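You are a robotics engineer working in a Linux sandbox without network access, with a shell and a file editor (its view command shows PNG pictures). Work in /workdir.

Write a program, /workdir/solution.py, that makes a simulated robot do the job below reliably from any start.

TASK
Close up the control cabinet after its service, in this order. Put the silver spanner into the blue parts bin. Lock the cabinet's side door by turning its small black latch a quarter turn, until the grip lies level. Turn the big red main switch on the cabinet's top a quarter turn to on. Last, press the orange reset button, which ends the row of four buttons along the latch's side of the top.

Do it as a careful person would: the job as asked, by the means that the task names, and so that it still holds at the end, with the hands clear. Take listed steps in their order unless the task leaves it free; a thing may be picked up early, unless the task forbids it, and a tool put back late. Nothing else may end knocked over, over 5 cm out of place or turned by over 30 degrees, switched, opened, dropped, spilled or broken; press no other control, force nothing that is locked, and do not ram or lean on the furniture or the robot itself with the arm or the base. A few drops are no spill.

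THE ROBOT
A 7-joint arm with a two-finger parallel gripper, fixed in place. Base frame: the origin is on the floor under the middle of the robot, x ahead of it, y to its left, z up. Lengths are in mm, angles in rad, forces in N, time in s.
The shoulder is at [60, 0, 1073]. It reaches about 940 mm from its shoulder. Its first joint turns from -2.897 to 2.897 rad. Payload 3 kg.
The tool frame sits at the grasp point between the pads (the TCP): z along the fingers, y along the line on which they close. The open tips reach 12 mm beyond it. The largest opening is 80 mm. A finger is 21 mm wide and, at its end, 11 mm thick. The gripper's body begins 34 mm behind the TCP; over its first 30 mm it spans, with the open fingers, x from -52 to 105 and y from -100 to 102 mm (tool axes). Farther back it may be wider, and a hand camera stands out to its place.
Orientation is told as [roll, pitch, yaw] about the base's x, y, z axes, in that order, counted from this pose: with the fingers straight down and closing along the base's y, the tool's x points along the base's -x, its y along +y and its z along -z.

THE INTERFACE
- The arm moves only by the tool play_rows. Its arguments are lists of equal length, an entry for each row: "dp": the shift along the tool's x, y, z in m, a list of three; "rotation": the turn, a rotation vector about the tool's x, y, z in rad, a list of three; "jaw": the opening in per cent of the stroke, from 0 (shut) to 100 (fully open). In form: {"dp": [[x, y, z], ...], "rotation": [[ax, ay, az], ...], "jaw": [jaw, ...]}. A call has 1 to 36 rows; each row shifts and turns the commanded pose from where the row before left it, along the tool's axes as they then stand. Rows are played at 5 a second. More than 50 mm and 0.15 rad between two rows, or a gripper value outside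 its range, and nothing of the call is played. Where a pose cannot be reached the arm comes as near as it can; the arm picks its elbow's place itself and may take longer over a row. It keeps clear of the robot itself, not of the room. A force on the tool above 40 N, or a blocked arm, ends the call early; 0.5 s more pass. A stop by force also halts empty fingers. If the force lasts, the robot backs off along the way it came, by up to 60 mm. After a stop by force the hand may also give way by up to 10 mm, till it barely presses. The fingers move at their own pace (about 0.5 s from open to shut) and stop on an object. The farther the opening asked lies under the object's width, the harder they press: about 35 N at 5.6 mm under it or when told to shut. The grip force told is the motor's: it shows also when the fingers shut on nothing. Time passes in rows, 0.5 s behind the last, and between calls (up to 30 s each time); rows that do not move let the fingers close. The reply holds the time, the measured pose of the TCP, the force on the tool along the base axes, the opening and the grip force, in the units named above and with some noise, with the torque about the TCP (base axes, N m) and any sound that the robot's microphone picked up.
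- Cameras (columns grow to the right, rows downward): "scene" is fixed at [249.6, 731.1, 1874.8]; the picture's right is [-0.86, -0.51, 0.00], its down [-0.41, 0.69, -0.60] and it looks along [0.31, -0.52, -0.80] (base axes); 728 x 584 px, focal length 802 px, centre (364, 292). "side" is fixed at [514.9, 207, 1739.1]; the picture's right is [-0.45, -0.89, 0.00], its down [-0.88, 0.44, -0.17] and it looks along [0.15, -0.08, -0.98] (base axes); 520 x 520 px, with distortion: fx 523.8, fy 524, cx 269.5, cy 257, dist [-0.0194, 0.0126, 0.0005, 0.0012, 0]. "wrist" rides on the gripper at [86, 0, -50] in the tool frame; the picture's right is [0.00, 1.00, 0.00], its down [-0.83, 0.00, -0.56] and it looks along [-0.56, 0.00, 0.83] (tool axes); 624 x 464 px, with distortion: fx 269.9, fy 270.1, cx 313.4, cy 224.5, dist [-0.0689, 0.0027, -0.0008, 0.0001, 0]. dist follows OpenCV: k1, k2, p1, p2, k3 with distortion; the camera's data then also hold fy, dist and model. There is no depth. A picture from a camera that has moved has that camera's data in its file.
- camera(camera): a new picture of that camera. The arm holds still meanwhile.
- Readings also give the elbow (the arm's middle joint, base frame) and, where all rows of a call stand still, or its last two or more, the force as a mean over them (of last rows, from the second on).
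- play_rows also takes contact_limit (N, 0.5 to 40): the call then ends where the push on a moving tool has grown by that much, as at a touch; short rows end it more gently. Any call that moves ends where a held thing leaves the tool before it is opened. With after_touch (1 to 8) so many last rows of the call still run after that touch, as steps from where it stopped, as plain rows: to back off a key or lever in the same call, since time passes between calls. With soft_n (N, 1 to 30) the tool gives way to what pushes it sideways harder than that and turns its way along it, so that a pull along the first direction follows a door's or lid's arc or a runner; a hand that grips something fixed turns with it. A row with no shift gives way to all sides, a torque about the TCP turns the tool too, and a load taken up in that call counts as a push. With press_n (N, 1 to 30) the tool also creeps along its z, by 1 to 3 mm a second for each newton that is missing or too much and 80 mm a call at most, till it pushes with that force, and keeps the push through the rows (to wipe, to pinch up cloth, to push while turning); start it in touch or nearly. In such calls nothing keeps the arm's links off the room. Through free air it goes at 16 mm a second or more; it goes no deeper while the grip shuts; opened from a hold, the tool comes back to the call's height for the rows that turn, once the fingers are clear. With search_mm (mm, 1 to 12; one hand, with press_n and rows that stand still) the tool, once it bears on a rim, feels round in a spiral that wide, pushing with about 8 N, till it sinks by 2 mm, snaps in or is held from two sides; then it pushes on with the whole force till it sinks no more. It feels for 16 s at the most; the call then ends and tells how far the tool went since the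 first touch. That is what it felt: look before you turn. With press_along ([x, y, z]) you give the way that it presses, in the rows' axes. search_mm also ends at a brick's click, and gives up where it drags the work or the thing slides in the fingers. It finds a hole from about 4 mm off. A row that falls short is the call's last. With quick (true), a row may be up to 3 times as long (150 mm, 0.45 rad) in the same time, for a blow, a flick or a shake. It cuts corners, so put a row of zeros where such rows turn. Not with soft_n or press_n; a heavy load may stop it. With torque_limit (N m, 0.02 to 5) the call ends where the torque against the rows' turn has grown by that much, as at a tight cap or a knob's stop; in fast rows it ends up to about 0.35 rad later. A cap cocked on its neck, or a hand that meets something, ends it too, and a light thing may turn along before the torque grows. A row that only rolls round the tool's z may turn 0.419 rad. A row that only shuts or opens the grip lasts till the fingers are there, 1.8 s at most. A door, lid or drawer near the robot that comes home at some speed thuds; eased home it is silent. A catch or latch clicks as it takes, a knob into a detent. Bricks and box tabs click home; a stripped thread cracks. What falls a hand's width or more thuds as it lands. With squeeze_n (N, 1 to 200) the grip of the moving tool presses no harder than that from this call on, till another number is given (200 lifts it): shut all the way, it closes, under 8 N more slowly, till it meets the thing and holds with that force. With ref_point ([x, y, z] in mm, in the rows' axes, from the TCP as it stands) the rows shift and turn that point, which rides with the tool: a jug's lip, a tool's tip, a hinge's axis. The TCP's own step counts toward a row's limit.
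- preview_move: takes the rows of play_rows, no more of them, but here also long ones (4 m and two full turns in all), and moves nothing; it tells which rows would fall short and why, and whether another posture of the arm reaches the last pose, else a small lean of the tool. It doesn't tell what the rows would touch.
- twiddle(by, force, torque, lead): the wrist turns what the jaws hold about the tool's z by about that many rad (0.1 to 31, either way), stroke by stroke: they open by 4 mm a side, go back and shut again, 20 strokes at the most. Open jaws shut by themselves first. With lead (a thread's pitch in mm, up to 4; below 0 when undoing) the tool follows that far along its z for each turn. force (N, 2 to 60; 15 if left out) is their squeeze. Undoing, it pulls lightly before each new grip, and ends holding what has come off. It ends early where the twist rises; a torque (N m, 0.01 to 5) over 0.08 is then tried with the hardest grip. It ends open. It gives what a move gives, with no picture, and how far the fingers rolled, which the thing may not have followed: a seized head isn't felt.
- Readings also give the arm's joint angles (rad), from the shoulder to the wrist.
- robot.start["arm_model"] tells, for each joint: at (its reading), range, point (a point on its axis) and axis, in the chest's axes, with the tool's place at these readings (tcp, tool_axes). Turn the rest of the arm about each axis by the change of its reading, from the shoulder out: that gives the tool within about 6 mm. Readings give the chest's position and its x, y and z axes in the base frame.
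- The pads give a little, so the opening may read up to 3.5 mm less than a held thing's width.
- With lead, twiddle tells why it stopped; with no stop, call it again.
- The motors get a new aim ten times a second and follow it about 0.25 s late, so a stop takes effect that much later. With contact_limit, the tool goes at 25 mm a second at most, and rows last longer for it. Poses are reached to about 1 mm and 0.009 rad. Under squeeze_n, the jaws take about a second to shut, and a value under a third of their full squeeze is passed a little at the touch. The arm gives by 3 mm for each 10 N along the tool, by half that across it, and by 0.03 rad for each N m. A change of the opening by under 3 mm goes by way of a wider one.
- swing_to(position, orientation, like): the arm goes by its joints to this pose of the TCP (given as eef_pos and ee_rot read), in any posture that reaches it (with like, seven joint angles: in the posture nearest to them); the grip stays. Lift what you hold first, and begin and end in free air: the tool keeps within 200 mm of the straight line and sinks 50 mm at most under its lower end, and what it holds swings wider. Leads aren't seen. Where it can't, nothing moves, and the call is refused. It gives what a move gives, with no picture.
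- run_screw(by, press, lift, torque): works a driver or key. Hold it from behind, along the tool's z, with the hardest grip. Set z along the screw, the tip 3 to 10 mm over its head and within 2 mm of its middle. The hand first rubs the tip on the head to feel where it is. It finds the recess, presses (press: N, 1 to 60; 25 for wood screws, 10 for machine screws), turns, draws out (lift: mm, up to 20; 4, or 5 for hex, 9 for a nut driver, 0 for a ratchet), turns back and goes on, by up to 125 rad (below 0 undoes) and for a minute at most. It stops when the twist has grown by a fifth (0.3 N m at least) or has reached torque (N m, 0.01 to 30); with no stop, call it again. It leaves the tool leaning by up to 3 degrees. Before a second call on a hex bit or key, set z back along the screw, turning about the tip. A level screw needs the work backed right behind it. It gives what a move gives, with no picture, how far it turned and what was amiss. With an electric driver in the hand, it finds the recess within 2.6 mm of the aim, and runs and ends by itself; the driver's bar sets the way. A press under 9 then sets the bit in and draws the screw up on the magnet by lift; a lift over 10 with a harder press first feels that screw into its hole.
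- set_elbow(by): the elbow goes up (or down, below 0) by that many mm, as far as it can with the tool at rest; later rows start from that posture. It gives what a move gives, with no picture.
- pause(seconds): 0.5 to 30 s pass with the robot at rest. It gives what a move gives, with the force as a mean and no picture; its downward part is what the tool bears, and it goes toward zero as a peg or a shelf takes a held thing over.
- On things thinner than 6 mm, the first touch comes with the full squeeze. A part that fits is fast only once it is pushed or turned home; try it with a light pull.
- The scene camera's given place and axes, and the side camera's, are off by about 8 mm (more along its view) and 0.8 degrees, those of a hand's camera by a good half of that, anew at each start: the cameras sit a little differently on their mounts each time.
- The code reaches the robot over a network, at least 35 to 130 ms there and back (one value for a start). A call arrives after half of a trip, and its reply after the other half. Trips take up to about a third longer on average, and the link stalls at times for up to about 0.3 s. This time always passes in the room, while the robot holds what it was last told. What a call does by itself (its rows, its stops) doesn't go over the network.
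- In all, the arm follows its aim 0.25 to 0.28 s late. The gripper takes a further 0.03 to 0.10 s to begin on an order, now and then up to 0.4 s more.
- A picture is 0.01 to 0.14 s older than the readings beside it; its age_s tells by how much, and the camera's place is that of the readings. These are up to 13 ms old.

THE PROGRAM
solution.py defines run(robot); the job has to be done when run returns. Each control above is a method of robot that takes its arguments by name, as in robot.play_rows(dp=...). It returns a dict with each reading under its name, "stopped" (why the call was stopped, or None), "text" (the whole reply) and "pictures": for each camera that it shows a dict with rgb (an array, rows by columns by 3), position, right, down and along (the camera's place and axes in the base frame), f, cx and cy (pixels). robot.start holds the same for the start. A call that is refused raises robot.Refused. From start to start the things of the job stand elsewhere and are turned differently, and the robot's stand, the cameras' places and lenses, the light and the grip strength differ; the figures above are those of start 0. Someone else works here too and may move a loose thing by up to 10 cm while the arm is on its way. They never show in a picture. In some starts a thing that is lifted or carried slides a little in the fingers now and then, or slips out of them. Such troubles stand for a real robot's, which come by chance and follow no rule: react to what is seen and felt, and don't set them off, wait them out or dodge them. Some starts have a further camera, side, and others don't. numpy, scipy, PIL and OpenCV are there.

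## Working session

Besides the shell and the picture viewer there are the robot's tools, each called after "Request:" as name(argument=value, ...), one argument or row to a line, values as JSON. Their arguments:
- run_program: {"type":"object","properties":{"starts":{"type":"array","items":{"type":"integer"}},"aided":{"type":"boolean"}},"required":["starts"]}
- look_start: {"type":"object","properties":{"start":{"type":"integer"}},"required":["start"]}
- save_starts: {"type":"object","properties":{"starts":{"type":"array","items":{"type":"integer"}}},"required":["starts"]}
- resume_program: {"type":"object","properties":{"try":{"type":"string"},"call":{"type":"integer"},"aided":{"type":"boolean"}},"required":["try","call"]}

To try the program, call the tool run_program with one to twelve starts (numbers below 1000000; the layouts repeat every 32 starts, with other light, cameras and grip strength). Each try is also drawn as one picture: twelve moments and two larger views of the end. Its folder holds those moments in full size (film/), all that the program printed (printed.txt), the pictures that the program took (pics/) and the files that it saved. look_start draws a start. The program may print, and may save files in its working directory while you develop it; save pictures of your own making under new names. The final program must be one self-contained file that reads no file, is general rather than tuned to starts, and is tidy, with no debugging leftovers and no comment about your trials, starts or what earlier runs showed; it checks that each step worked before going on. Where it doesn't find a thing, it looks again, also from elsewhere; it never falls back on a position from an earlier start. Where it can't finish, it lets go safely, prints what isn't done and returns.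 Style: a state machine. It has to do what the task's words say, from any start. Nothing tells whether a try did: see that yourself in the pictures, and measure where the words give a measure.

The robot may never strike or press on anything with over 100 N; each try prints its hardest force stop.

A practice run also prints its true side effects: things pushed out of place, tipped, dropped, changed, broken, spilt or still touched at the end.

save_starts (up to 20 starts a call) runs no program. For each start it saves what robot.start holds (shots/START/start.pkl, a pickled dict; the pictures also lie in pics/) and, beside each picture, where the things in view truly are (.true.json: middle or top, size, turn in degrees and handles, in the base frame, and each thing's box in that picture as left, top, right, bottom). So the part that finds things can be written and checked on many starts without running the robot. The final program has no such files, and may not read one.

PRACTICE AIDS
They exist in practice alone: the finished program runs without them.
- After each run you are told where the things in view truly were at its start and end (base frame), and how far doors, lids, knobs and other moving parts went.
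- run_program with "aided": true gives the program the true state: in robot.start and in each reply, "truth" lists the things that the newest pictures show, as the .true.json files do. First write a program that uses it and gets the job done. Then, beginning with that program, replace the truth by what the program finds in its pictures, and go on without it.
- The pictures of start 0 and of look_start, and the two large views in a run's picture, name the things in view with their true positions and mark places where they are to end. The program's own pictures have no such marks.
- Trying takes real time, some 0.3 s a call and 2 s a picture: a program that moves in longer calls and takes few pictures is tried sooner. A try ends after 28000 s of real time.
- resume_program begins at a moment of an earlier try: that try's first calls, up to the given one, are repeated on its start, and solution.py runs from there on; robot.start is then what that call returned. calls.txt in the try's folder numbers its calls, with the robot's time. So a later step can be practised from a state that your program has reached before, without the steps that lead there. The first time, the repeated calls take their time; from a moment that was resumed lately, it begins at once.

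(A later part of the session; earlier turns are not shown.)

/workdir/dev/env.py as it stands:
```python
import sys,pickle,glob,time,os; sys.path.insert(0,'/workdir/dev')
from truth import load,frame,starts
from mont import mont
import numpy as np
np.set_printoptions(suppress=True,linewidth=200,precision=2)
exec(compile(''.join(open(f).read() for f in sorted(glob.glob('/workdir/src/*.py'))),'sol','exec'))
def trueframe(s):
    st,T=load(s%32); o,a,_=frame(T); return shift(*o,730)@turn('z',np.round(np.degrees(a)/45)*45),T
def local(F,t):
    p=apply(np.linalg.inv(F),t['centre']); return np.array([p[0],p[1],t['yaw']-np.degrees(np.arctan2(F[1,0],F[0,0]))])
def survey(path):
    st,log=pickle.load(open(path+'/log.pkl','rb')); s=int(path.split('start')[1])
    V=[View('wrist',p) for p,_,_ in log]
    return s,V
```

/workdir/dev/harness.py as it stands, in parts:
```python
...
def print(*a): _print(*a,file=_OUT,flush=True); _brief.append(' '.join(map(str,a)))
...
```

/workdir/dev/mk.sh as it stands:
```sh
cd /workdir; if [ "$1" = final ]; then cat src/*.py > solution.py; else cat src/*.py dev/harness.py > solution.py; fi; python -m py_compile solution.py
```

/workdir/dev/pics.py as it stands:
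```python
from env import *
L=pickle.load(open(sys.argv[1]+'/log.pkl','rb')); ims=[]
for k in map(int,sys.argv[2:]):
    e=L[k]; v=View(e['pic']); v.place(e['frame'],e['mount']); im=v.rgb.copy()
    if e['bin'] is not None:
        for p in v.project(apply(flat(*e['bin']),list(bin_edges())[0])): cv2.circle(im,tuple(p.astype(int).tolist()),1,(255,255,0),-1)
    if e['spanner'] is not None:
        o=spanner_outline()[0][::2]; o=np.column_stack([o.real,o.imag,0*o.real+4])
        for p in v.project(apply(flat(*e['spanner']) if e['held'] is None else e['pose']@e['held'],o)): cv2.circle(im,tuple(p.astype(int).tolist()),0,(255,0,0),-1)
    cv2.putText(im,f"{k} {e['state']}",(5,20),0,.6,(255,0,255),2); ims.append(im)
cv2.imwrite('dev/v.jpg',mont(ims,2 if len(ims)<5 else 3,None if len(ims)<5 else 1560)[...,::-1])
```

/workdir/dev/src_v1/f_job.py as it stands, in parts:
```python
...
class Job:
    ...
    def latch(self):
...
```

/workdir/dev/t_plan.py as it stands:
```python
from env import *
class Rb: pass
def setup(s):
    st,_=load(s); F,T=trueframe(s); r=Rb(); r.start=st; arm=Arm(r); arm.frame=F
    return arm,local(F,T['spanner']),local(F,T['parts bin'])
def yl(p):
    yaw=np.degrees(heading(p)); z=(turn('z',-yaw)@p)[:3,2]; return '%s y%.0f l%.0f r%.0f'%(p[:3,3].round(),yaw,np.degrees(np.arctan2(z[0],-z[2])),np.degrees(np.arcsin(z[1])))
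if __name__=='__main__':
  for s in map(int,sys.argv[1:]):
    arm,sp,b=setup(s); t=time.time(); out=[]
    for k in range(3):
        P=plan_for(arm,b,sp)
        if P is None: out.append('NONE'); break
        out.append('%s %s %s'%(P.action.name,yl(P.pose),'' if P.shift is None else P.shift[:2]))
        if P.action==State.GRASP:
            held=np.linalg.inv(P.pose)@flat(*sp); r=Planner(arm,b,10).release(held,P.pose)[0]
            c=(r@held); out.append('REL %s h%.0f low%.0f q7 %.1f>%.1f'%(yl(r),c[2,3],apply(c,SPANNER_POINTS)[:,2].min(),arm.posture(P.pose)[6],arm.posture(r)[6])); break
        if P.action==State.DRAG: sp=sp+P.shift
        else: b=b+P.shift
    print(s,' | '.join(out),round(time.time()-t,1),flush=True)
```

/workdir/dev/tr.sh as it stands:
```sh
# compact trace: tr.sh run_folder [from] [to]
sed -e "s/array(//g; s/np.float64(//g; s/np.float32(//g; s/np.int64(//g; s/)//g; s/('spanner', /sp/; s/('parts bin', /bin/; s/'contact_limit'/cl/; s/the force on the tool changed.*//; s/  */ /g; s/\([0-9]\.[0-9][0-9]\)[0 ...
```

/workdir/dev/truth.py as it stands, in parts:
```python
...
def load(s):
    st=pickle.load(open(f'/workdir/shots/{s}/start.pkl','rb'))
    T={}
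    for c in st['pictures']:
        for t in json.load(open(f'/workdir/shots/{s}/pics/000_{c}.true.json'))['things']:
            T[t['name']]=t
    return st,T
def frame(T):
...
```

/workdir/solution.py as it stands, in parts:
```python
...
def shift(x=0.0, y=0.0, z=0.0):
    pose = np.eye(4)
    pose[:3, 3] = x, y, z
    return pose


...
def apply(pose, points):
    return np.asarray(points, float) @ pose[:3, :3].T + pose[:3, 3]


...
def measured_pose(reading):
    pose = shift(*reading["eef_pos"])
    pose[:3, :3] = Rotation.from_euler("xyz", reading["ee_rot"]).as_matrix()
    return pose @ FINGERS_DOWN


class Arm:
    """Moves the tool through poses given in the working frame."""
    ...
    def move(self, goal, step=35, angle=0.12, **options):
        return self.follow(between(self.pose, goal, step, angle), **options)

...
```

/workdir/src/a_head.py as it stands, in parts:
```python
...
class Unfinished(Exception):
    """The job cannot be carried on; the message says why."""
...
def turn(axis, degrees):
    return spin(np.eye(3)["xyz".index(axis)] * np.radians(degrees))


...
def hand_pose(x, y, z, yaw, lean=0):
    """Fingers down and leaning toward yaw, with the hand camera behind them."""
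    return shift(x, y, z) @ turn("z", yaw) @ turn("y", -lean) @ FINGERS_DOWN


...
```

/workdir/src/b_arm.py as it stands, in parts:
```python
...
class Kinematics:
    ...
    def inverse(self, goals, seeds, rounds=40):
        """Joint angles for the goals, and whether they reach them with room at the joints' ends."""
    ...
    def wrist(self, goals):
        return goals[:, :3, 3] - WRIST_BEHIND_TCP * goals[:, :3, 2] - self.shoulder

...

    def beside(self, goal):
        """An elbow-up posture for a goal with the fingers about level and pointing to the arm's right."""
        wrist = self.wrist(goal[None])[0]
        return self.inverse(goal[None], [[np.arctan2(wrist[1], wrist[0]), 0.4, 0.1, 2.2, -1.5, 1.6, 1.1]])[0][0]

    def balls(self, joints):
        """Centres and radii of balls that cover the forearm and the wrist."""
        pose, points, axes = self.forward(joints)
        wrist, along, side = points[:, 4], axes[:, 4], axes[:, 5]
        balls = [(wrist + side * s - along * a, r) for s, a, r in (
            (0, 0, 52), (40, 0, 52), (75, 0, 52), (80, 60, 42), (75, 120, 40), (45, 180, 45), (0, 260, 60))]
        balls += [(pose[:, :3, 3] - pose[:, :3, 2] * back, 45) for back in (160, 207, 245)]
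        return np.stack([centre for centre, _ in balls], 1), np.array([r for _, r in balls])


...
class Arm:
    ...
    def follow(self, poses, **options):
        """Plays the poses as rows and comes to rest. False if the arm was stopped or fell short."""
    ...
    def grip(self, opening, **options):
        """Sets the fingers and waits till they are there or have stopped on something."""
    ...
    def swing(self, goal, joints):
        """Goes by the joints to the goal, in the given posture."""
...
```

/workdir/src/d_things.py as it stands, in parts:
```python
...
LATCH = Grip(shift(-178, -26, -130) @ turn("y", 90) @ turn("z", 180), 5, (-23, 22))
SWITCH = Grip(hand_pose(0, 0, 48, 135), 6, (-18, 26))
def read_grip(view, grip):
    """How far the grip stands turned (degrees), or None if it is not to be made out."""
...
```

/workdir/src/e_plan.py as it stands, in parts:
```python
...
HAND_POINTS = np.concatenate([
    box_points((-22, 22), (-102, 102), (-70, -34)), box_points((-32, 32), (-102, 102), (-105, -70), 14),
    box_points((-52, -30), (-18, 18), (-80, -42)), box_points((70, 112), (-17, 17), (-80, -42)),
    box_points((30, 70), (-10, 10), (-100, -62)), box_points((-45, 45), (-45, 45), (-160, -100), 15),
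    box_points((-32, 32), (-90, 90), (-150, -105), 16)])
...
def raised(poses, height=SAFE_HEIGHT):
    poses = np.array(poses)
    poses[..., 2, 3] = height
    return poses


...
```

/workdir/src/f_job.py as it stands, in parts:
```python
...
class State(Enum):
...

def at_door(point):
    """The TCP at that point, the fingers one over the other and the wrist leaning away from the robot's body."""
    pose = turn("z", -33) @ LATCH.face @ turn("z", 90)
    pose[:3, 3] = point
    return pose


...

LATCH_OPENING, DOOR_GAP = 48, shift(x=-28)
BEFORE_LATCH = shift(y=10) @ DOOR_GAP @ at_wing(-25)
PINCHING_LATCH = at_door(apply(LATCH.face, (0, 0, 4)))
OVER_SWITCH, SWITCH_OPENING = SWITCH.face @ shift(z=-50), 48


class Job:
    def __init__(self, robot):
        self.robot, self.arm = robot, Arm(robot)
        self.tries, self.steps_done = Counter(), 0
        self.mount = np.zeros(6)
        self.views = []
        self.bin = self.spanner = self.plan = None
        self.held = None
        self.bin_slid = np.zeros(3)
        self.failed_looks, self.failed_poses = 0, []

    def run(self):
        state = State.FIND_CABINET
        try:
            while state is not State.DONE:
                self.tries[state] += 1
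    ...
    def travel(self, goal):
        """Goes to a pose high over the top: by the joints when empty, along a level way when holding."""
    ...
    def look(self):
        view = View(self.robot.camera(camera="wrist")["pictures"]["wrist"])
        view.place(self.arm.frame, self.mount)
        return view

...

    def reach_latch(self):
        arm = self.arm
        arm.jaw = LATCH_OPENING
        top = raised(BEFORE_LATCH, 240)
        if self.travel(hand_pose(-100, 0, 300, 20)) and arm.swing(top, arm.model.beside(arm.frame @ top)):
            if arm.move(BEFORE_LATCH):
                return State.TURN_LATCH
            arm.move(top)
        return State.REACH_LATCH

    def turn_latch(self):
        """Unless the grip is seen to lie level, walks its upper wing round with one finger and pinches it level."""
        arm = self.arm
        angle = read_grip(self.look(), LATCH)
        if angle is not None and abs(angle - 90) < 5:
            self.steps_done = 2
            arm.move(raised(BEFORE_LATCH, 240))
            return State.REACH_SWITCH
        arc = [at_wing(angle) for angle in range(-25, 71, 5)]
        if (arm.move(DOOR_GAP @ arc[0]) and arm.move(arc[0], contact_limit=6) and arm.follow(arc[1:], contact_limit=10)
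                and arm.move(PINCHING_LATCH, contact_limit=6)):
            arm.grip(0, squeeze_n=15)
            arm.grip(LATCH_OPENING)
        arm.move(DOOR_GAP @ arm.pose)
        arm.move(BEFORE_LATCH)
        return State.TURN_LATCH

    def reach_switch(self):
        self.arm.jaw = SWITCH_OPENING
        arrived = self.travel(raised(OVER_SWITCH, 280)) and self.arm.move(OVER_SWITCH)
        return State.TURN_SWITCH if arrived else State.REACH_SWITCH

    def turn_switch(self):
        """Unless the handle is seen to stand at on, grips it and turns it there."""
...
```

```bash
cd /workdir && n=$(grep -n "REACH_LATCH" runs/016_start5/trace.txt | head -1 | cut -d: -f1); sh dev/tr.sh runs/016_start5 $n $((n+8)); grep -A0 "out of reach" runs/016_start5/trace.txt | head -1 | cut -c100-; echo; n=$(grep -n "^DRAG" runs/016_start14/trace.txt | head -1 | cut -d: -f1); sh dev/tr.sh runs/016_start14 $((n-1)) $((n+70)) | grep -v "play_ 2 \[" | cut -c1-170
```

```text
REACH_LATCH
 swing 0 [-100.1 -0. 299.7] F [-0.4, -0.4, 0.2] T 0.02 open 40.2 q [ 1.2 0.1 -0. 2.1 0. 1. 0.8] t 102.7 
 play_ 2 [-100.1 -0. 299.6] F [0.2, -0.7, 0.1] T 0.05 open 48.0 q [ 1.2 0.1 -0. 2.1 0. 1. 0.8] t 103.7 
 swing 0 [-203.2 11. 239.9] F [0.1, 0.0, -0.3] T 0.02 open 48.0 q [ 1.7 0.7 0. 1.6 -1. 2.1 0.9] t 106.1 
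 play_ 2 [-203.4 10.8 240.1] F [0.4, 0.5, -0.1] T 0.01 open 48.0 q [ 1.7 0.7 0. 1.6 -1. 2.1 0.9] t 107.1 
 play_ 12 [-204.9 8.7 -109.4] F [0.0, 0.6, 0.3] T 0.02 open 48.0 q [ 1.7 1.7 -0. 0.7 -0.9 2. 1. ] t 110.0 ['out of reach, approached as far as the arm can: row 11 (row 11: joint 2 at its end
 play_ 11 [-198.9 11.1 242.4] F [-0.3, 0.0, 0.4] T 0.04 open 48.0 q [ 1.8 0.7 -0.1 1.6 -1. 2. 0.9] t 112.8 
REACH_LATCH
 swing 0 [-99.8 0.2 300.2] F [-0.4, 0.6, 0.2] T 0.04 open 48.0 q [ 1.2 0.1 -0.1 2.1 0. 1. 0.8] t 115.1 
.9  2.   1. ] t 110.0 ['out of reach, approached as far as the arm can: row 11 (row 11: joint 2 at its end (1 is at the shoulder); short by 31.0 mm and 0.'] 

 plan_for ('DRAG', [-47.74, 139.05, 19.64], [ 0.09, 0.15, -0.98], [-60, 40, 0]
DRAG
 swing 0 [-47.6 139.1 215.2] F [0.1, 0.4, -0.2] T 0.02 open 79.9 q [ 0.3 0.5 -0. 1.8 0. 0.7 0.1] t 31.7 
 pic 6 sp[ 3., 133., 5., 0., 1.] bin[ 60., 305., 63., -12., 0.]
 bin_gone False
 find_spanner ([ 3., 131., -2.], 0.62, 0.85
 play_ 5 {cl: 5} [-48.8 140.5 79. ] F [1.0, 0.7, 0.7] T 0.04 open 0.3 G 33.9 q [ 0.3 0.7 -0. 1.8 0. 0.5 0.1] t 39.5 
 pic 7 sp[ 3., 133., 5., 0., 1.] bin[ 60., 305., 63., -12., 0.]
 bin_gone False
 find_spanner ([ 4., 131., -3.], 0.71, 0.85
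 play_ 3 {cl: 5} [-48.9 138.4 23.5] F [-0.4, 0.1, 0.2] T 0.02 open 0.3 G 34.1 q [ 0.3 0.8 -0. 1.7 0. 0.4 0.1] t 42.7 
 play_ 8 {cl: 3} [-46.3 139.9 20.9] F [-0.6, -0.4, 0.4] T 0.03 open 0.3 G 33.6 q [ 0.3 0.9 -0. 1.7 0. 0.4 0.1] t 44.7 ["stopped in row 7: 
 play_ 16 {'press_n': 6} [-106.5 179. 20.8] F [0.3, -1.5, 5.0] T 0.02 open 0.3 G 34.2 q [ 0.4 0.9 -0. 1.7 -0. 0.4 0.2] t 48.5 MOVED spanner [-16. 69. 0.]
 play_ 9 [-108.2 179.2 211.6] F [0.6, -0.3, 1.0] T 0.02 open 0.3 G 34.0 q [ 0.4 0.5 -0. 1.7 -0. 0.7 0.2] t 50.9 
 swing 0 [-65.7 130.8 215.9] F [-0.1, -0.5, -0.2] T 0.04 open 0.3 G 33.7 q [ 0.3 0.5 -0. 1.7 0. 0.9 -0. ] t 52.1 
 pic 8 sp[-57., 170., 5., -2., 1.] bin[ 60., 305., 63., -12., 0.]
 find_spanner ([-57. , 169. , 357.5], 0.80, 0.75
CHOOSE
 plan_for ('GRASP', [-80.98, 170.05, 15.94], [ 0.64, -0.03, -0.77], None
GRASP
 swing 0 [-80.7 170.1 214.7] F [0.4, 0.1, 0.4] T 0.03 open 0.3 G 33.5 q [ 0.8 0.6 -0.3 1.7 -0.7 0.8 -1.4] t 60.6 
 pic 9 sp[-57., 170., 5., -2., 1.] bin[ 60., 305., 63., -12., 0.]
 bin_gone False
 find_spanner ([-55. , 168. , 358.5], 0.76, 0.52
 play_ 5 {cl: 5} [-81.5 171. 75.6] F [0.5, 0.1, -0.4] T 0.02 open 29.8 q [ 0.8 0.9 -0.4 1.6 -0.7 0.7 -1.2] t 68.4 
 pic 10 sp[-57., 170., 5., -2., 1.] bin[ 60., 305., 63., -12., 0.]
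 bin_gone False
 find_spanner ([-53. , 167. , 357.5], 0.70, 0.47
 play_ 3 {cl: 5} [-82.7 170.1 22. ] F [0.4, -0.4, 0.8] T 0.04 open 29.8 q [ 0.7 1. -0.4 1.6 -0.7 0.6 -1.2] t 71.5 
 play_ 11 {cl: 3} [-81.3 170.1 16.7] F [-0.3, -0.4, 0.4] T 0.03 open 29.8 q [ 0.7 1. -0.4 1.6 -0.7 0.6 -1.1] t 73.9 ["stopped in row 9: 
 pic 11 sp[-57., 170., 5., -2., 1.] bin[ 60., 305., 63., -12., 0.]
 bin_gone False
 find_spanner ([-53. , 167. , 358.5], 0.72, 0.44
 play_ 2 {'squeeze_n': 200} [-81.8 170.3 16.7] F [-1.1, 0.4, 3.0] T 0.05 open 11.8 G 43.8 q [ 0.7 1. -0.4 1.6 -0.7 0.6 -1.1] t 76.3 
 play_ 2 {'squeeze_n': 200} [-81.8 170.3 16.7] F [-0.5, -0.2, 2.7] T 0.06 open 11.8 G 43.6 q [ 0.7 1. -0.4 1.6 -0.7 0.6 -1.1] t 77.3 
STOW
 play_ 31 [-79.9 170.4 172.7] F [0.4, -0.6, 2.0] T 0.13 open 0.0 G 34.2 q [ 0.7 0.7 -0.3 1.7 -0.7 0.8 -1.3] t 79.8 ['stopped in row 9: the held thing left the tool; the c
CHECK_BIN
 play_ 3 [-80.1 170.4 214.8] F [0.0, 0.4, 0.9] T 0.03 open 40.1 q [ 0.7 0.6 -0.3 1.7 -0.7 0.8 -1.3] t 82.5 
 swing 0 [ 24.2 242.7 270. ] F [-0.1, -0.2, -0.4] T 0.04 open 40.1 q [ 0.4 0.8 -0.1 1.3 -0.2 0.7 -2.5] t 85.0 
 pic 12 sp[-79., 170., 13., -4., 90.] bin[ 60., 305., 63., -12., 0.]
 spanner_in_bin False
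SURVEY
 swing 0 [ 0.3 20.3 250.4] F [-0.6, -0.1, 0.6] T 0.02 open 40.1 q [ 0.1 0.3 -0. 1.9 0. 0.9 -0.8] t 89.3 
 pic 13 sp[-79., 170., 13., -4., 90.] bin[ 60., 305., 63., -12., 0.]
 swing 0 [-69.8 99.9 230.2] F [-0.5, -0.7, 0.2] T 0.02 open 40.1 q [ 0.4 0.4 -0.1 1.8 -0.1 0.9 1.3] t 94.2 
 pic 14 sp[-79., 170., 13., -4., 90.] bin[ 60., 305., 63., -12., 0.]
 swing 0 [-10.3 110. 220.1] F [-0.1, 0.7, -0.6] T 0.03 open 40.1 q [ 0.2 0.4 0. 1.9 0. 0.4 -0. ] t 98.0 
 pic 15 sp[-79., 170., 13., -4., 90.] bin[ 60., 305., 63., -12., 0.]
 swing 0 [-109.9 290. 309.9] F [-0.5, 0.6, -0.8] T 0.03 open 40.1 q [ 0.6 0.8 -0.1 0.9 -0.1 1.2 0.9] t 101.6 
 pic 16 sp[-79., 170., 13., -4., 90.] bin[ 60., 305., 63., -12., 0.]
 swing 0 [ -9.6 230.1 350.2] F [0.0, -0.2, -0.5] T 0.01 open 40.1 q [ 0.2 0.8 0.1 0.9 0. 1.3 -0.4] t 105.3 
 pic 17 sp[-79., 170., 13., -4., 90.] bin[ 60., 305., 63., -12., 0.]
 find_bin [ 58.45 304.26 168.39]
 find_spanner ([-44., 168., 356.], 0.41, 0.91
CHECK_BIN
 swing 0 [ 52. 220.2 285.1] F [-0.5, -0.6, 0.1] T 0.03 open 40.1 q [ 0.3 0.7 -0.1 1.3 -0.2 0.7 -2.4] t 115.2 
 pic 18 sp[-79., 170., 13., -4., 90.] bin[ 60., 305., 63., -12., 0.]
 spanner_in_bin False
SURVEY
```

```bash
cd /workdir && python dev/pics.py runs/016_start14 11 13 14 15
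```

```text
(no output)
```

View /workdir/dev/v.jpg

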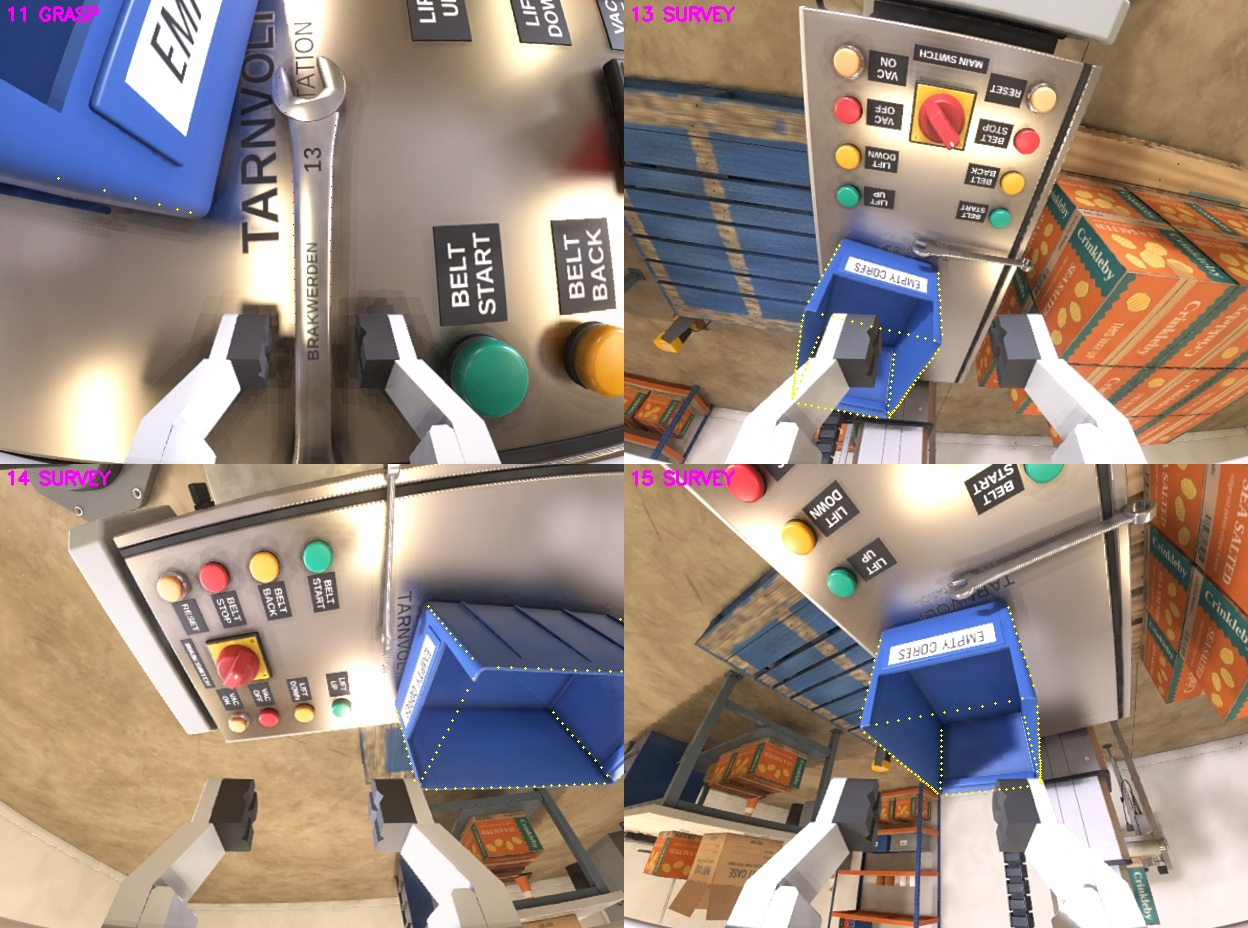

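```bash
cd /workdir && sed -n '28,40p' runs/016_start14/calls.txt | cut -c1-160; cat dev/x_grasp.py
```

```text
28 52.1 s swing_to
29 53.1 s play_rows
30 53.1 s camera
31 60.6 s swing_to
32 61.8 s play_rows
33 61.9 s camera
34 68.4 s play_rows
35 68.5 s camera
36 71.5 s play_rows
37 73.9 s play_rows
38 74.0 s camera
39 75.1 s play_rows
40 76.3 s play_rows

class Job(Job):
    def truth(s):
        T={t['name']:t for t in s.robot.camera(camera='scene')['truth']}
        if 'spanner' not in T: T={t['name']:t for t in s.robot.camera(camera='wrist')['truth']}
        t=T['spanner']; F=s.arm.frame
        return np.append(apply(np.linalg.inv(F),t['centre']),[t['yaw']-np.degrees(np.arctan2(F[1,0],F[0,0])),t['tilt']])
    def choose(s):
        arm=s.arm
        for along,lean in [(0,0),(24,0),(36,0),(0,0),(12,0),(-24,0),(-48,0),(-48,20),(24,20),(24,40),(0,40)]:
            for attempt in range(2):
                t=s.truth(); sp=t[[0,1,3]]; P=Planner(arm,s.bin,5); pose=None
                for yaw,sg in((0,1),(180,-1)):
                    c=flat(*sp)@hand_pose(along,0,tip_height(lean),yaw,lean*sg)
                    if P.free(c[None],30)[0] and P.reachable(c[None])[0]: pose=c
                if pose is None: print(f'|{along},{lean} no'); break
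                arm.jaw=30
                if arm.pose[2,3]>100 or np.linalg.norm(difference(arm.pose,pose)[1])>1.2: s.travel(raised(pose))
                arm.move(shift(z=60)@pose); arm.move(shift(z=7)@pose,contact_limit=5)
                if np.linalg.norm(s.truth()[:2]-sp[:2])>5: s.rise(); continue
                ok=s.touch(pose); arm.move(shift(z=-1)@arm.pose); arm.grip(0,squeeze_n=200); g=arm.pose; o=arm.opening; fz=arm.reading['ft_force'][2]; G=arm.reading['grip_force']
                s.held=np.linalg.inv(g)@flat(*sp)
                arm.move(shift(z=50)@g,step=25); a=s.truth()
                for k in range(2): arm.move(shift(z=80)@g); arm.move(shift(z=50)@g)
                b=s.truth()
                print(f'|{along},{lean} o{o} G{G:.0f} fz{fz} dz{a[2]-50:.0f} tilt{a[4]:.0f}>{b[4]:.0f} o{arm.opening}')
                arm.move(shift(z=1)@g,contact_limit=5); s.held=None; arm.grip(30); arm.move(shift(z=60)@g); break
        s.rise()
        return State.REACH_LATCH
```

```bash
cd /workdir && cat > dev/x_lift.py <<'E'

def run(robot):
    L=_pk.load(open('/workdir/runs/016_start14/log.pkl','rb')); F=L[11]['frame']
    st=dict(robot.start)
    arm=Arm.__new__(Arm); arm.robot=robot; arm.reading=st; arm.frame=F; arm.commanded=measured_pose(st); arm.jaw=0; arm.clicks=0
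    g=arm.pose; _print(st['opening'],st['grip_force'])
    for z in (3,6,12,20,30,45,60,80,110,150):
        ok=arm.move(shift(z=z)@g); r=arm.reading
        p=robot.camera(camera='wrist'); t={t['name']:t for t in p['truth']}['spanner']
        c=apply(np.linalg.inv(measured_pose(r)),t['centre'])
        _print(z,r['time_s'],r['opening'],r['grip_force'],r['ft_force'],c.round(1),t['tilt'],r['stopped'])
E
cat src/*.py dev/harness.py dev/x_lift.py > solution.py; sed -n '41,42p' runs/016_start14/calls.txt
```

```text
41 77.3 s play_rows
42 79.8 s play_rows
```

Request:
resume_program(
  try="016_start14",
  call=41,
  aided=true,
)

```text
start 14: the program ran to its end; ended at 88 s after 20 calls; force stops 0; side effects: none; picture: runs/017_start14/film.png
truly, at the start (base frame, mm): spanner middle [754.0, 160.0, 734.0], turned -45.0 degrees; parts bin middle [916.0, 241.0, 792.0], turned -57.0 degrees; cabinet latch middle [533.0, 157.0, 602.0], turned to 0.0 degrees (shut 0.0, open 90.0); main switch middle [658.0, 70.0, 753.0], turned to 0.0 degrees (shut 0.0, open 90.0); reset button middle [566.0, 111.0, 743.0], slid to -0.0 (shut 0.0, open 4.0)
truly, at the end (base frame, mm): spanner middle [711.0, 227.0, 734.0], turned -41.0 degrees; parts bin middle [916.0, 241.0, 792.0], turned -57.0 degrees; cabinet latch middle [533.0, 157.0, 602.0], turned to 0.0 degrees (shut 0.0, open 90.0); main switch middle [658.0, 70.0, 753.0], turned to 0.0 degrees (shut 0.0, open 90.0); reset button middle [566.0, 111.0, 743.0], slid to -0.0 (shut 0.0, open 4.0); belt start button middle [667.0, 212.0, 738.0], slid to -0.0 (shut 0.0, open 4.0); belt back button middle [632.0, 177.0, 738.0], slid to -0.0 (shut 0.0, open 4.0); belt stop button middle [597.0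, 142.0, 738.0], slid to -0.0 (shut 0.0, open 4.0); lift up button middle [802.0, 78.0, 738.0], slid to -0.0 (shut 0.0, open 4.0); lift down button middle [766.0, 43.0, 738.0], slid to -0.0 (shut 0.0, open 4.0); vacuum off button middle [731.0, 7.0, 738.0], slid to -0.0 (shut 0.0, open 4.0); vacuum on button middle [700.0, -24.0, 743.0], slid to -0.0 (shut 0.0, open 4.0); control pendant middle [565.0, -16.0, 602.0], turned -45.0 degrees
truly, parts that move: cabinet latch turns from 0 (shut) to 90 (open) degrees: 0 at the start, 0 to 0 on the way, 0 at the end; main switch turns from 0 (shut) to 90 (open) degrees: 0 at the start, 0 to 0 on the way, 0 at the end; reset button slides from 0 (shut) to 4 (open) mm: -0 at the start, -0 to -0 on the way, -0 at the end; belt stop button slides from 0 (shut) to 4 (open) mm: -0 at the start, -0 to -0 on the way, -0 at the end; vacuum off button slides from 0 (shut) to 4 (open) mm: -0 at the start, -0 to -0 on the way, -0 at the end; belt back button slides from 0 (shut) to 4 (open) mm: -0 at the start, -0 to -0 on the way, -0 at the end; vacuum on button slides from 0 (shut) to 4 (open) mm: -0 at the start, -0 to -0 on the way, -0 at the end; lift down button slides from 0 (shut) to 4 (open) mm: -0 at the start, -0 to -0 on the way, -0 at the end
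12.0 43.8
3 78.0 12.0 43.9 [-0.1, -1.3, -0.5] [11.2 -0.7 26. ] 1 None
6 79.1 12.0 44.7 [1.4, 0.5, -0.4] [11.9 -0.8 25.3] 1 None
12 80.2 12.0 44.5 [-0.1, 0.7, -0.7] [11.3 -0.8 25.8] 1 None
20 81.3 12.0 43.9 [-0.8, -0.2, -0.4] [11.7 -0.9 26. ] 1 None
30 82.4 12.0 44.5 [0.1, -0.4, -0.9] [11.5 -1.3 26. ] 0 None
45 83.5 12.0 44.2 [-0.2, 0.9, -0.9] [12.1 -1.5 25.2] 1 None
60 84.5 0.2 34.2 [0.1, -0.5, -0.3] [-40.4  22.5  60.6] 179 None
80 85.5 0.2 34.2 [0.4, 0.5, 2.1] [-42.4  23.2  62.2] 179 stopped in row 2: the held thing left the tool; the commanded pose is now the measured one
110 86.8 0.2 34.4 [-0.2, 0.3, -0.1] [-69.8  18.   96.8] 179 None
150 88.0 0.2 34.1 [-0.8, -0.3, 0.7] [-97.3  21.2 128.6] 179 None
```

```bash
cd /workdir && cat dev/k2.py; cat > dev/k5.py <<'E'
from t_plan import *
seen={}
for s in range(32):
    F,T=trueframe(s); key=(round(F[0,3]),round(F[1,3]),round(np.degrees(np.arctan2(F[1,0],F[0,0])))); seen.setdefault(key,[]).append(s)
def at(lean,point):
    pose=turn('z',-lean)@LATCH.face@turn('z',90); pose[:3,3]=point; return pose
for key,ss in sorted(seen.items(),key=lambda k:k[0][::-1]):
    arm,sp,b=setup(ss[0]); out=[]
    for lean in(33,25,18,10,0):
        g=arm.frame@at(lean,(-203,11,-142)); m=arm.model
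        w=m.wrist(g[None])[0]; q,ok=m.inverse(g[None],[[np.arctan2(w[1],w[0]),0.4,0.1,2.2,-1.5,1.6,1.1]])
        c,r=m.balls(q); ped=(np.hypot(c[0,:,0],c[0,:,1])-r).min()
        out.append(f'{lean}: {"ok" if ok[0] else "NO"} d{np.linalg.norm(w):.0f} q2 {q[0,1]:.2f} p{ped:.0f}')
    print(key,ss,' | '.join(out))
print(m.limits)
E
cd dev; OMP_NUM_THREADS=1 python k5.py
```

```text
import sys; sys.path.insert(0,'/workdir/dev')
from kin0 import *; from truth import *; from vis0 import rot,rz
np.set_printoptions(suppress=True,linewidth=200,precision=2)
DOWN=np.diag([-1.,1,-1])
def spheres(K,q):
    x,Q,P,A=K.fk(q); W=P[:,4]; f=A[:,4]; b=A[:,5]; z=Q[:,:,2]
    S=[(W+b*t,52) for t in (0,40,75)]+[(W+b*80-f*60,42),(W+b*75-f*120,40),(W+b*45-f*180,45),(W-f*260,60)]+[(x-z*t,45) for t in(245,207,160,120)]
    return S
def clear(K,q,which=False):
    lo,hi=np.array([-195,-128,678]),np.array([165,215,738])
    D=[]
    for c,r in spheres(K,q):
        d=np.maximum(lo-c,c-hi); D.append(np.linalg.norm(np.maximum(d,0),axis=1)+np.minimum(d.max(1),0)-r)
    D=np.array(D)
    return (D.min(0),D.argmin(0)) if which else D.min(0)
if __name__=='__main__':
  st,T=load(9);K=Kin(st)
  print('stops',clear(K,np.array([[1.155,0.705,0.058,2.644,-1.932,1.682,0.18],[1.15,1.04,0.02,2.22,-1.98,1.63,0.1],[1.65,1.18,-0.38,2.18,-1.72,1.24,0.23],[1.68,1.19,-0.41,2.18,-1.7,1.21,1.66],[0.98,0.76,-0.02,2.52,-2.18,1.64,0.12],[0.72,0.77,0.18,2.54,-2.28,1.77,1.78]]),True))
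  seen=set()
  for s in range(32):
    st,T=load(s); o,a,_=frame(T); C=rz(a); o=np.append(o,730)
    key=tuple((o/10).round())
    if key in seen: continue
    seen.add(key)
    K=Kin(st); rng=np.random.default_rng(0)
    R=C@rot([0,-np.pi/2,0])@DOWN@rz(np.pi); p=o+C@[-166,-26,-130]
    q=rng.uniform(K.lim[:,0],K.lim[:,1],(1500,7)); q[:,1]=abs(q[:,1]);
    q,e=K.ik(p,R,q,0.05); q=q[(e<1)&(q[:,1]>0)&(q[:,3]>.47)&(abs(q[:,2])<1.5)]
    c=clear(K,q); out=[]
    for lo in (-1,-.6,-.4,-.2,0,.2,.4):
        sel=(q[:,2]>=lo)&(q[:,2]<max(lo+.2,-.6))&(q[:,4]<0)
        out.append('%4d'%c[sel].max() if sel.any() else '   -')
    i=c.argmax(); print('%2d'%s,' '.join(out),'best',round(c[i]),q[i], 'q5+', c[q[:,4]>0].max().round() if (q[:,4]>0).any() else None)
(314, -567, -90) [17] 33: ok d644 q2 1.36 p349 | 25: ok d625 q2 1.35 p324 | 18: ok d609 q2 1.34 p304 | 10: ok d593 q2 1.33 p284 | 0: ok d575 q2 1.34 p261
(694, -391, -45) [28] 33: ok d666 q2 1.39 p384 | 25: ok d648 q2 1.37 p369 | 18: ok d634 q2 1.36 p358 | 10: ok d620 q2 1.35 p348 | 0: ok d606 q2 1.35 p341
(623, -179, -45) [10, 11, 13, 20] 33: ok d643 q2 1.36 p350 | 25: ok d624 q2 1.35 p325 | 18: ok d609 q2 1.34 p304 | 10: ok d592 q2 1.33 p284 | 0: ok d573 q2 1.34 p261
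(623, -108, -45) [2, 7] 33: ok d666 q2 1.39 p377 | 25: ok d647 q2 1.37 p351 | 18: ok d631 q2 1.35 p329 | 10: ok d613 q2 1.34 p305 | 0: ok d592 q2 1.33 p280
(623, -37, -45) [19, 23] 33: ok d695 q2 1.44 p401 | 25: ok d677 q2 1.41 p381 | 18: ok d660 q2 1.38 p362 | 10: ok d641 q2 1.36 p337 | 0: ok d618 q2 1.34 p308
(623, 33, -45) [0, 26] 33: ok d730 q2 1.52 p424 | 25: ok d711 q2 1.47 p408 | 18: ok d694 q2 1.44 p390 | 10: ok d675 q2 1.40 p371 | 0: ok d651 q2 1.37 p343
(588, 69, -45) [25] 33: NO d732 q2 1.53 p421 | 25: ok d715 q2 1.48 p410 | 18: ok d699 q2 1.45 p392 | 10: ok d680 q2 1.41 p372 | 0: ok d656 q2 1.38 p345
(658, 69, -45) [14] 33: NO d768 q2 1.53 p440 | 25: NO d749 q2 1.53 p430 | 18: ok d731 q2 1.52 p418 | 10: ok d711 q2 1.47 p399 | 0: ok d685 q2 1.42 p377
(667, 214, 0) [1, 16, 21] 33: ok d634 q2 1.36 p319 | 25: ok d616 q2 1.34 p299 | 18: ok d601 q2 1.34 p284 | 10: ok d586 q2 1.34 p270 | 0: ok d570 q2 1.34 p258
(767, 214, 0) [31] 33: ok d677 q2 1.40 p377 | 25: ok d658 q2 1.38 p366 | 18: ok d643 q2 1.37 p355 | 10: ok d627 q2 1.35 p346 | 0: ok d612 q2 1.35 p340
(617, 264, 0) [9, 30] 33: ok d647 q2 1.37 p326 | 25: ok d628 q2 1.35 p303 | 18: ok d612 q2 1.34 p285 | 10: ok d595 q2 1.33 p267 | 0: ok d577 q2 1.34 p250
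(567, 314, 0) [15] 33: ok d666 q2 1.39 p343 | 25: ok d647 q2 1.37 p318 | 18: ok d631 q2 1.35 p298 | 10: ok d613 q2 1.34 p277 | 0: ok d592 q2 1.33 p255
(667, 314, 0) [8, 22, 29] 33: ok d693 q2 1.43 p373 | 25: ok d672 q2 1.40 p358 | 18: ok d655 q2 1.38 p343 | 10: ok d637 q2 1.36 p327 | 0: ok d616 q2 1.35 p312
(517, 364, 0) [12] 33: ok d693 q2 1.43 p360 | 25: ok d674 q2 1.40 p341 | 18: ok d657 q2 1.38 p322 | 10: ok d638 q2 1.36 p298 | 0: ok d615 q2 1.34 p272
(417, 464, 0) [4, 6, 18, 24] 33: NO d762 q2 1.53 p395 | 25: NO d744 q2 1.53 p385 | 18: ok d726 q2 1.50 p371 | 10: ok d706 q2 1.46 p352 | 0: ok d681 q2 1.41 p330
(367, 514, 0) [5] 33: NO d804 q2 1.53 p401 | 25: NO d786 q2 1.53 p396 | 18: NO d768 q2 1.53 p389 | 10: NO d748 q2 1.53 p379 | 0: ok d722 q2 1.49 p357
(320, 623, 45) [3] 33: ok d664 q2 1.39 p311 | 25: ok d645 q2 1.37 p291 | 18: ok d629 q2 1.35 p277 | 10: ok d612 q2 1.34 p264 | 0: ok d594 q2 1.34 p253
(320, 694, 45) [27] 33: ok d714 q2 1.47 p352 | 25: ok d693 q2 1.43 p340 | 18: ok d676 q2 1.40 p332 | 10: ok d657 q2 1.38 p325 | 0: ok d637 q2 1.36 p316
[[-2.86  2.86]
 [-1.73  1.73]
 [-2.86  2.86]
 [ 0.1   3.04]
 [-2.86  2.86]
 [-0.58  3.12]
 [-3.65  2.08]]
```

```bash
cd /workdir && cat > dev/ed.py <<'E'
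def sub(f,a,b,n=1):
    s=open(f).read(); assert s.count(a)>=1,(f,a); open(f,'w').write(s.replace(a,b) if n==0 else s.replace(a,b,n))
def cut(f,a,b,new):
    s=open(f).read(); i=s.index(a); j=s.index(b,i) if b else len(s); open(f,'w').write(s[:i]+new+s[j:])
A,B,C,D,P,J=['/workdir/src/'+x+'.py' for x in('a_head','b_arm','c_see','d_things','e_plan','f_job')]
E
python - <<'E'
import sys; sys.path.insert(0,'dev'); from ed import *
cut(B,'    def beside(self','    def balls','''    def beside(self, goal):
        """An elbow-up posture for a goal with the fingers about level and pointing to the arm's right, or None."""
        wrist = self.wrist(goal[None])[0]
        joints, reached = self.inverse(goal[None], [[np.arctan2(wrist[1], wrist[0]), 0.4, 0.1, 2.2, -1.5, 1.6, 1.1]])
        return joints[0] if reached[0] else None

''')
cut(J,'def at_door','class Job','''LATCH_OPENING, DOOR_GAP = 48, shift(x=-28)
OVER_SWITCH, SWITCH_OPENING = SWITCH.face @ shift(z=-50), 48


class LatchPoses:
    """Poses at the latch, with the fingers one over the other and the wrist leaning away from the robot's body."""

    def __init__(self, lean):
        self.orientation = turn("z", -lean) @ LATCH.face @ turn("z", 90)
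        self.orientation[:3, 3] = 0
        self.pinching = shift(*apply(LATCH.face, (0, 0, 4))) @ self.orientation
        self.before = shift(y=10) @ DOOR_GAP @ self.on_wing(-25)
        self.above = raised(self.before, 240)

    def on_wing(self, angle):
        """The corner of the upper pad on the latch's upper wing, when that stands at this angle."""
        point = apply(LATCH.face @ turn("z", angle), (16, -LATCH.half_width, 7))
        return shift(*point) @ self.orientation @ shift(-10.5, LATCH_OPENING / 2, -12)


''')
cut(J,'    def reach_latch','    def reach_switch','''    def reach_latch(self):
        arm = self.arm
        choices = [poses for poses in map(LatchPoses, (33, 25, 18, 10, 0))
                   if all(arm.model.beside(arm.frame @ pose) is not None for pose in (poses.before, poses.above))]
        self.latch = (choices + [LatchPoses(0)] * 4)[self.tries[State.REACH_LATCH] - 1]
        joints = arm.model.beside(arm.frame @ self.latch.above)
        if joints is None:
            raise Unfinished("the latch is out of reach")
        arm.jaw = LATCH_OPENING
        if self.travel(hand_pose(-100, 0, 300, 20)) and arm.swing(self.latch.above, joints):
            if arm.move(self.latch.before):
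                return State.TURN_LATCH
            arm.move(self.latch.above)
        return State.REACH_LATCH

    def turn_latch(self):
        """Unless the grip is seen to lie level, walks its upper wing round with one finger and pinches it level."""
        arm, poses = self.arm, self.latch
        angle = read_grip(self.look(), LATCH)
        if angle is not None and abs(angle - 90) < 5:
            self.steps_done = 2
            arm.move(poses.above)
            return State.REACH_SWITCH
        arc = [poses.on_wing(angle) for angle in range(-25, 71, 5)]
        if (arm.move(DOOR_GAP @ arc[0]) and arm.move(arc[0], contact_limit=6) and arm.follow(arc[1:], contact_limit=10)
                and arm.move(poses.pinching, contact_limit=6)):
            arm.grip(0, squeeze_n=15)
            arm.grip(LATCH_OPENING)
        arm.move(DOOR_GAP @ arm.pose)
        arm.move(poses.before)
        return State.TURN_LATCH

''')
sub(J,'self.bin = self.spanner = self.plan = None','self.bin = self.spanner = self.plan = self.latch = None')
E
sh dev/mk.sh; cat > dev/k6.py <<'E'
from t_plan import *
for s in (17,28,10,2,19,0,25,14,1,31,9,15,8,12,4,5,3,27):
    arm,sp,b=setup(s)
    print(s,[l for l in (33,25,18,10,0) if all(arm.model.beside(arm.frame@p) is not None for p in (LatchPoses(l).before,LatchPoses(l).above))],end='; ')
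for l in (33,0):
    p=LatchPoses(l); print('\n',p.before[:3],apply(p.before,[86,0,-50]),apply(p.pinching,HAND_POINTS)[:,0].max())
E
cd dev; OMP_NUM_THREADS=1 python k6.py
```

```text
17 [33, 25, 18, 10, 0]; 28 [33, 25, 18, 10, 0]; 10 [33, 25, 18, 10]; 2 [33, 25, 18, 10, 0]; 19 [33, 25, 18, 10, 0]; 0 [33, 25, 18, 10, 0]; 25 [25, 18, 10, 0]; 14 [18, 10, 0]; 1 [33, 25, 18, 10]; 31 [33, 25, 18, 10, 0]; 9 [33, 25, 18, 10, 0]; 15 [33, 25, 18, 10, 0]; 8 [33, 25, 18, 10, 0]; 12 [33, 25, 18, 10, 0]; 4 [18, 10, 0]; 5 [0]; 3 [33, 25, 18, 10, 0]; 27 [33, 25, 18, 10, 0]; 
 [[  -0.54   -0.      0.84 -203.35]
 [  -0.84   -0.     -0.54   10.64]
 [   0.     -1.      0.   -141.61]] [-292.12  -34.26 -141.61] -180.9029340329264

 [[  -0.      0.      1.   -211.  ]
 [  -1.     -0.      0.      5.79]
 [   0.     -1.      0.   -141.61]] [-261.    -80.21 -141.61] -207.99999999999997
```

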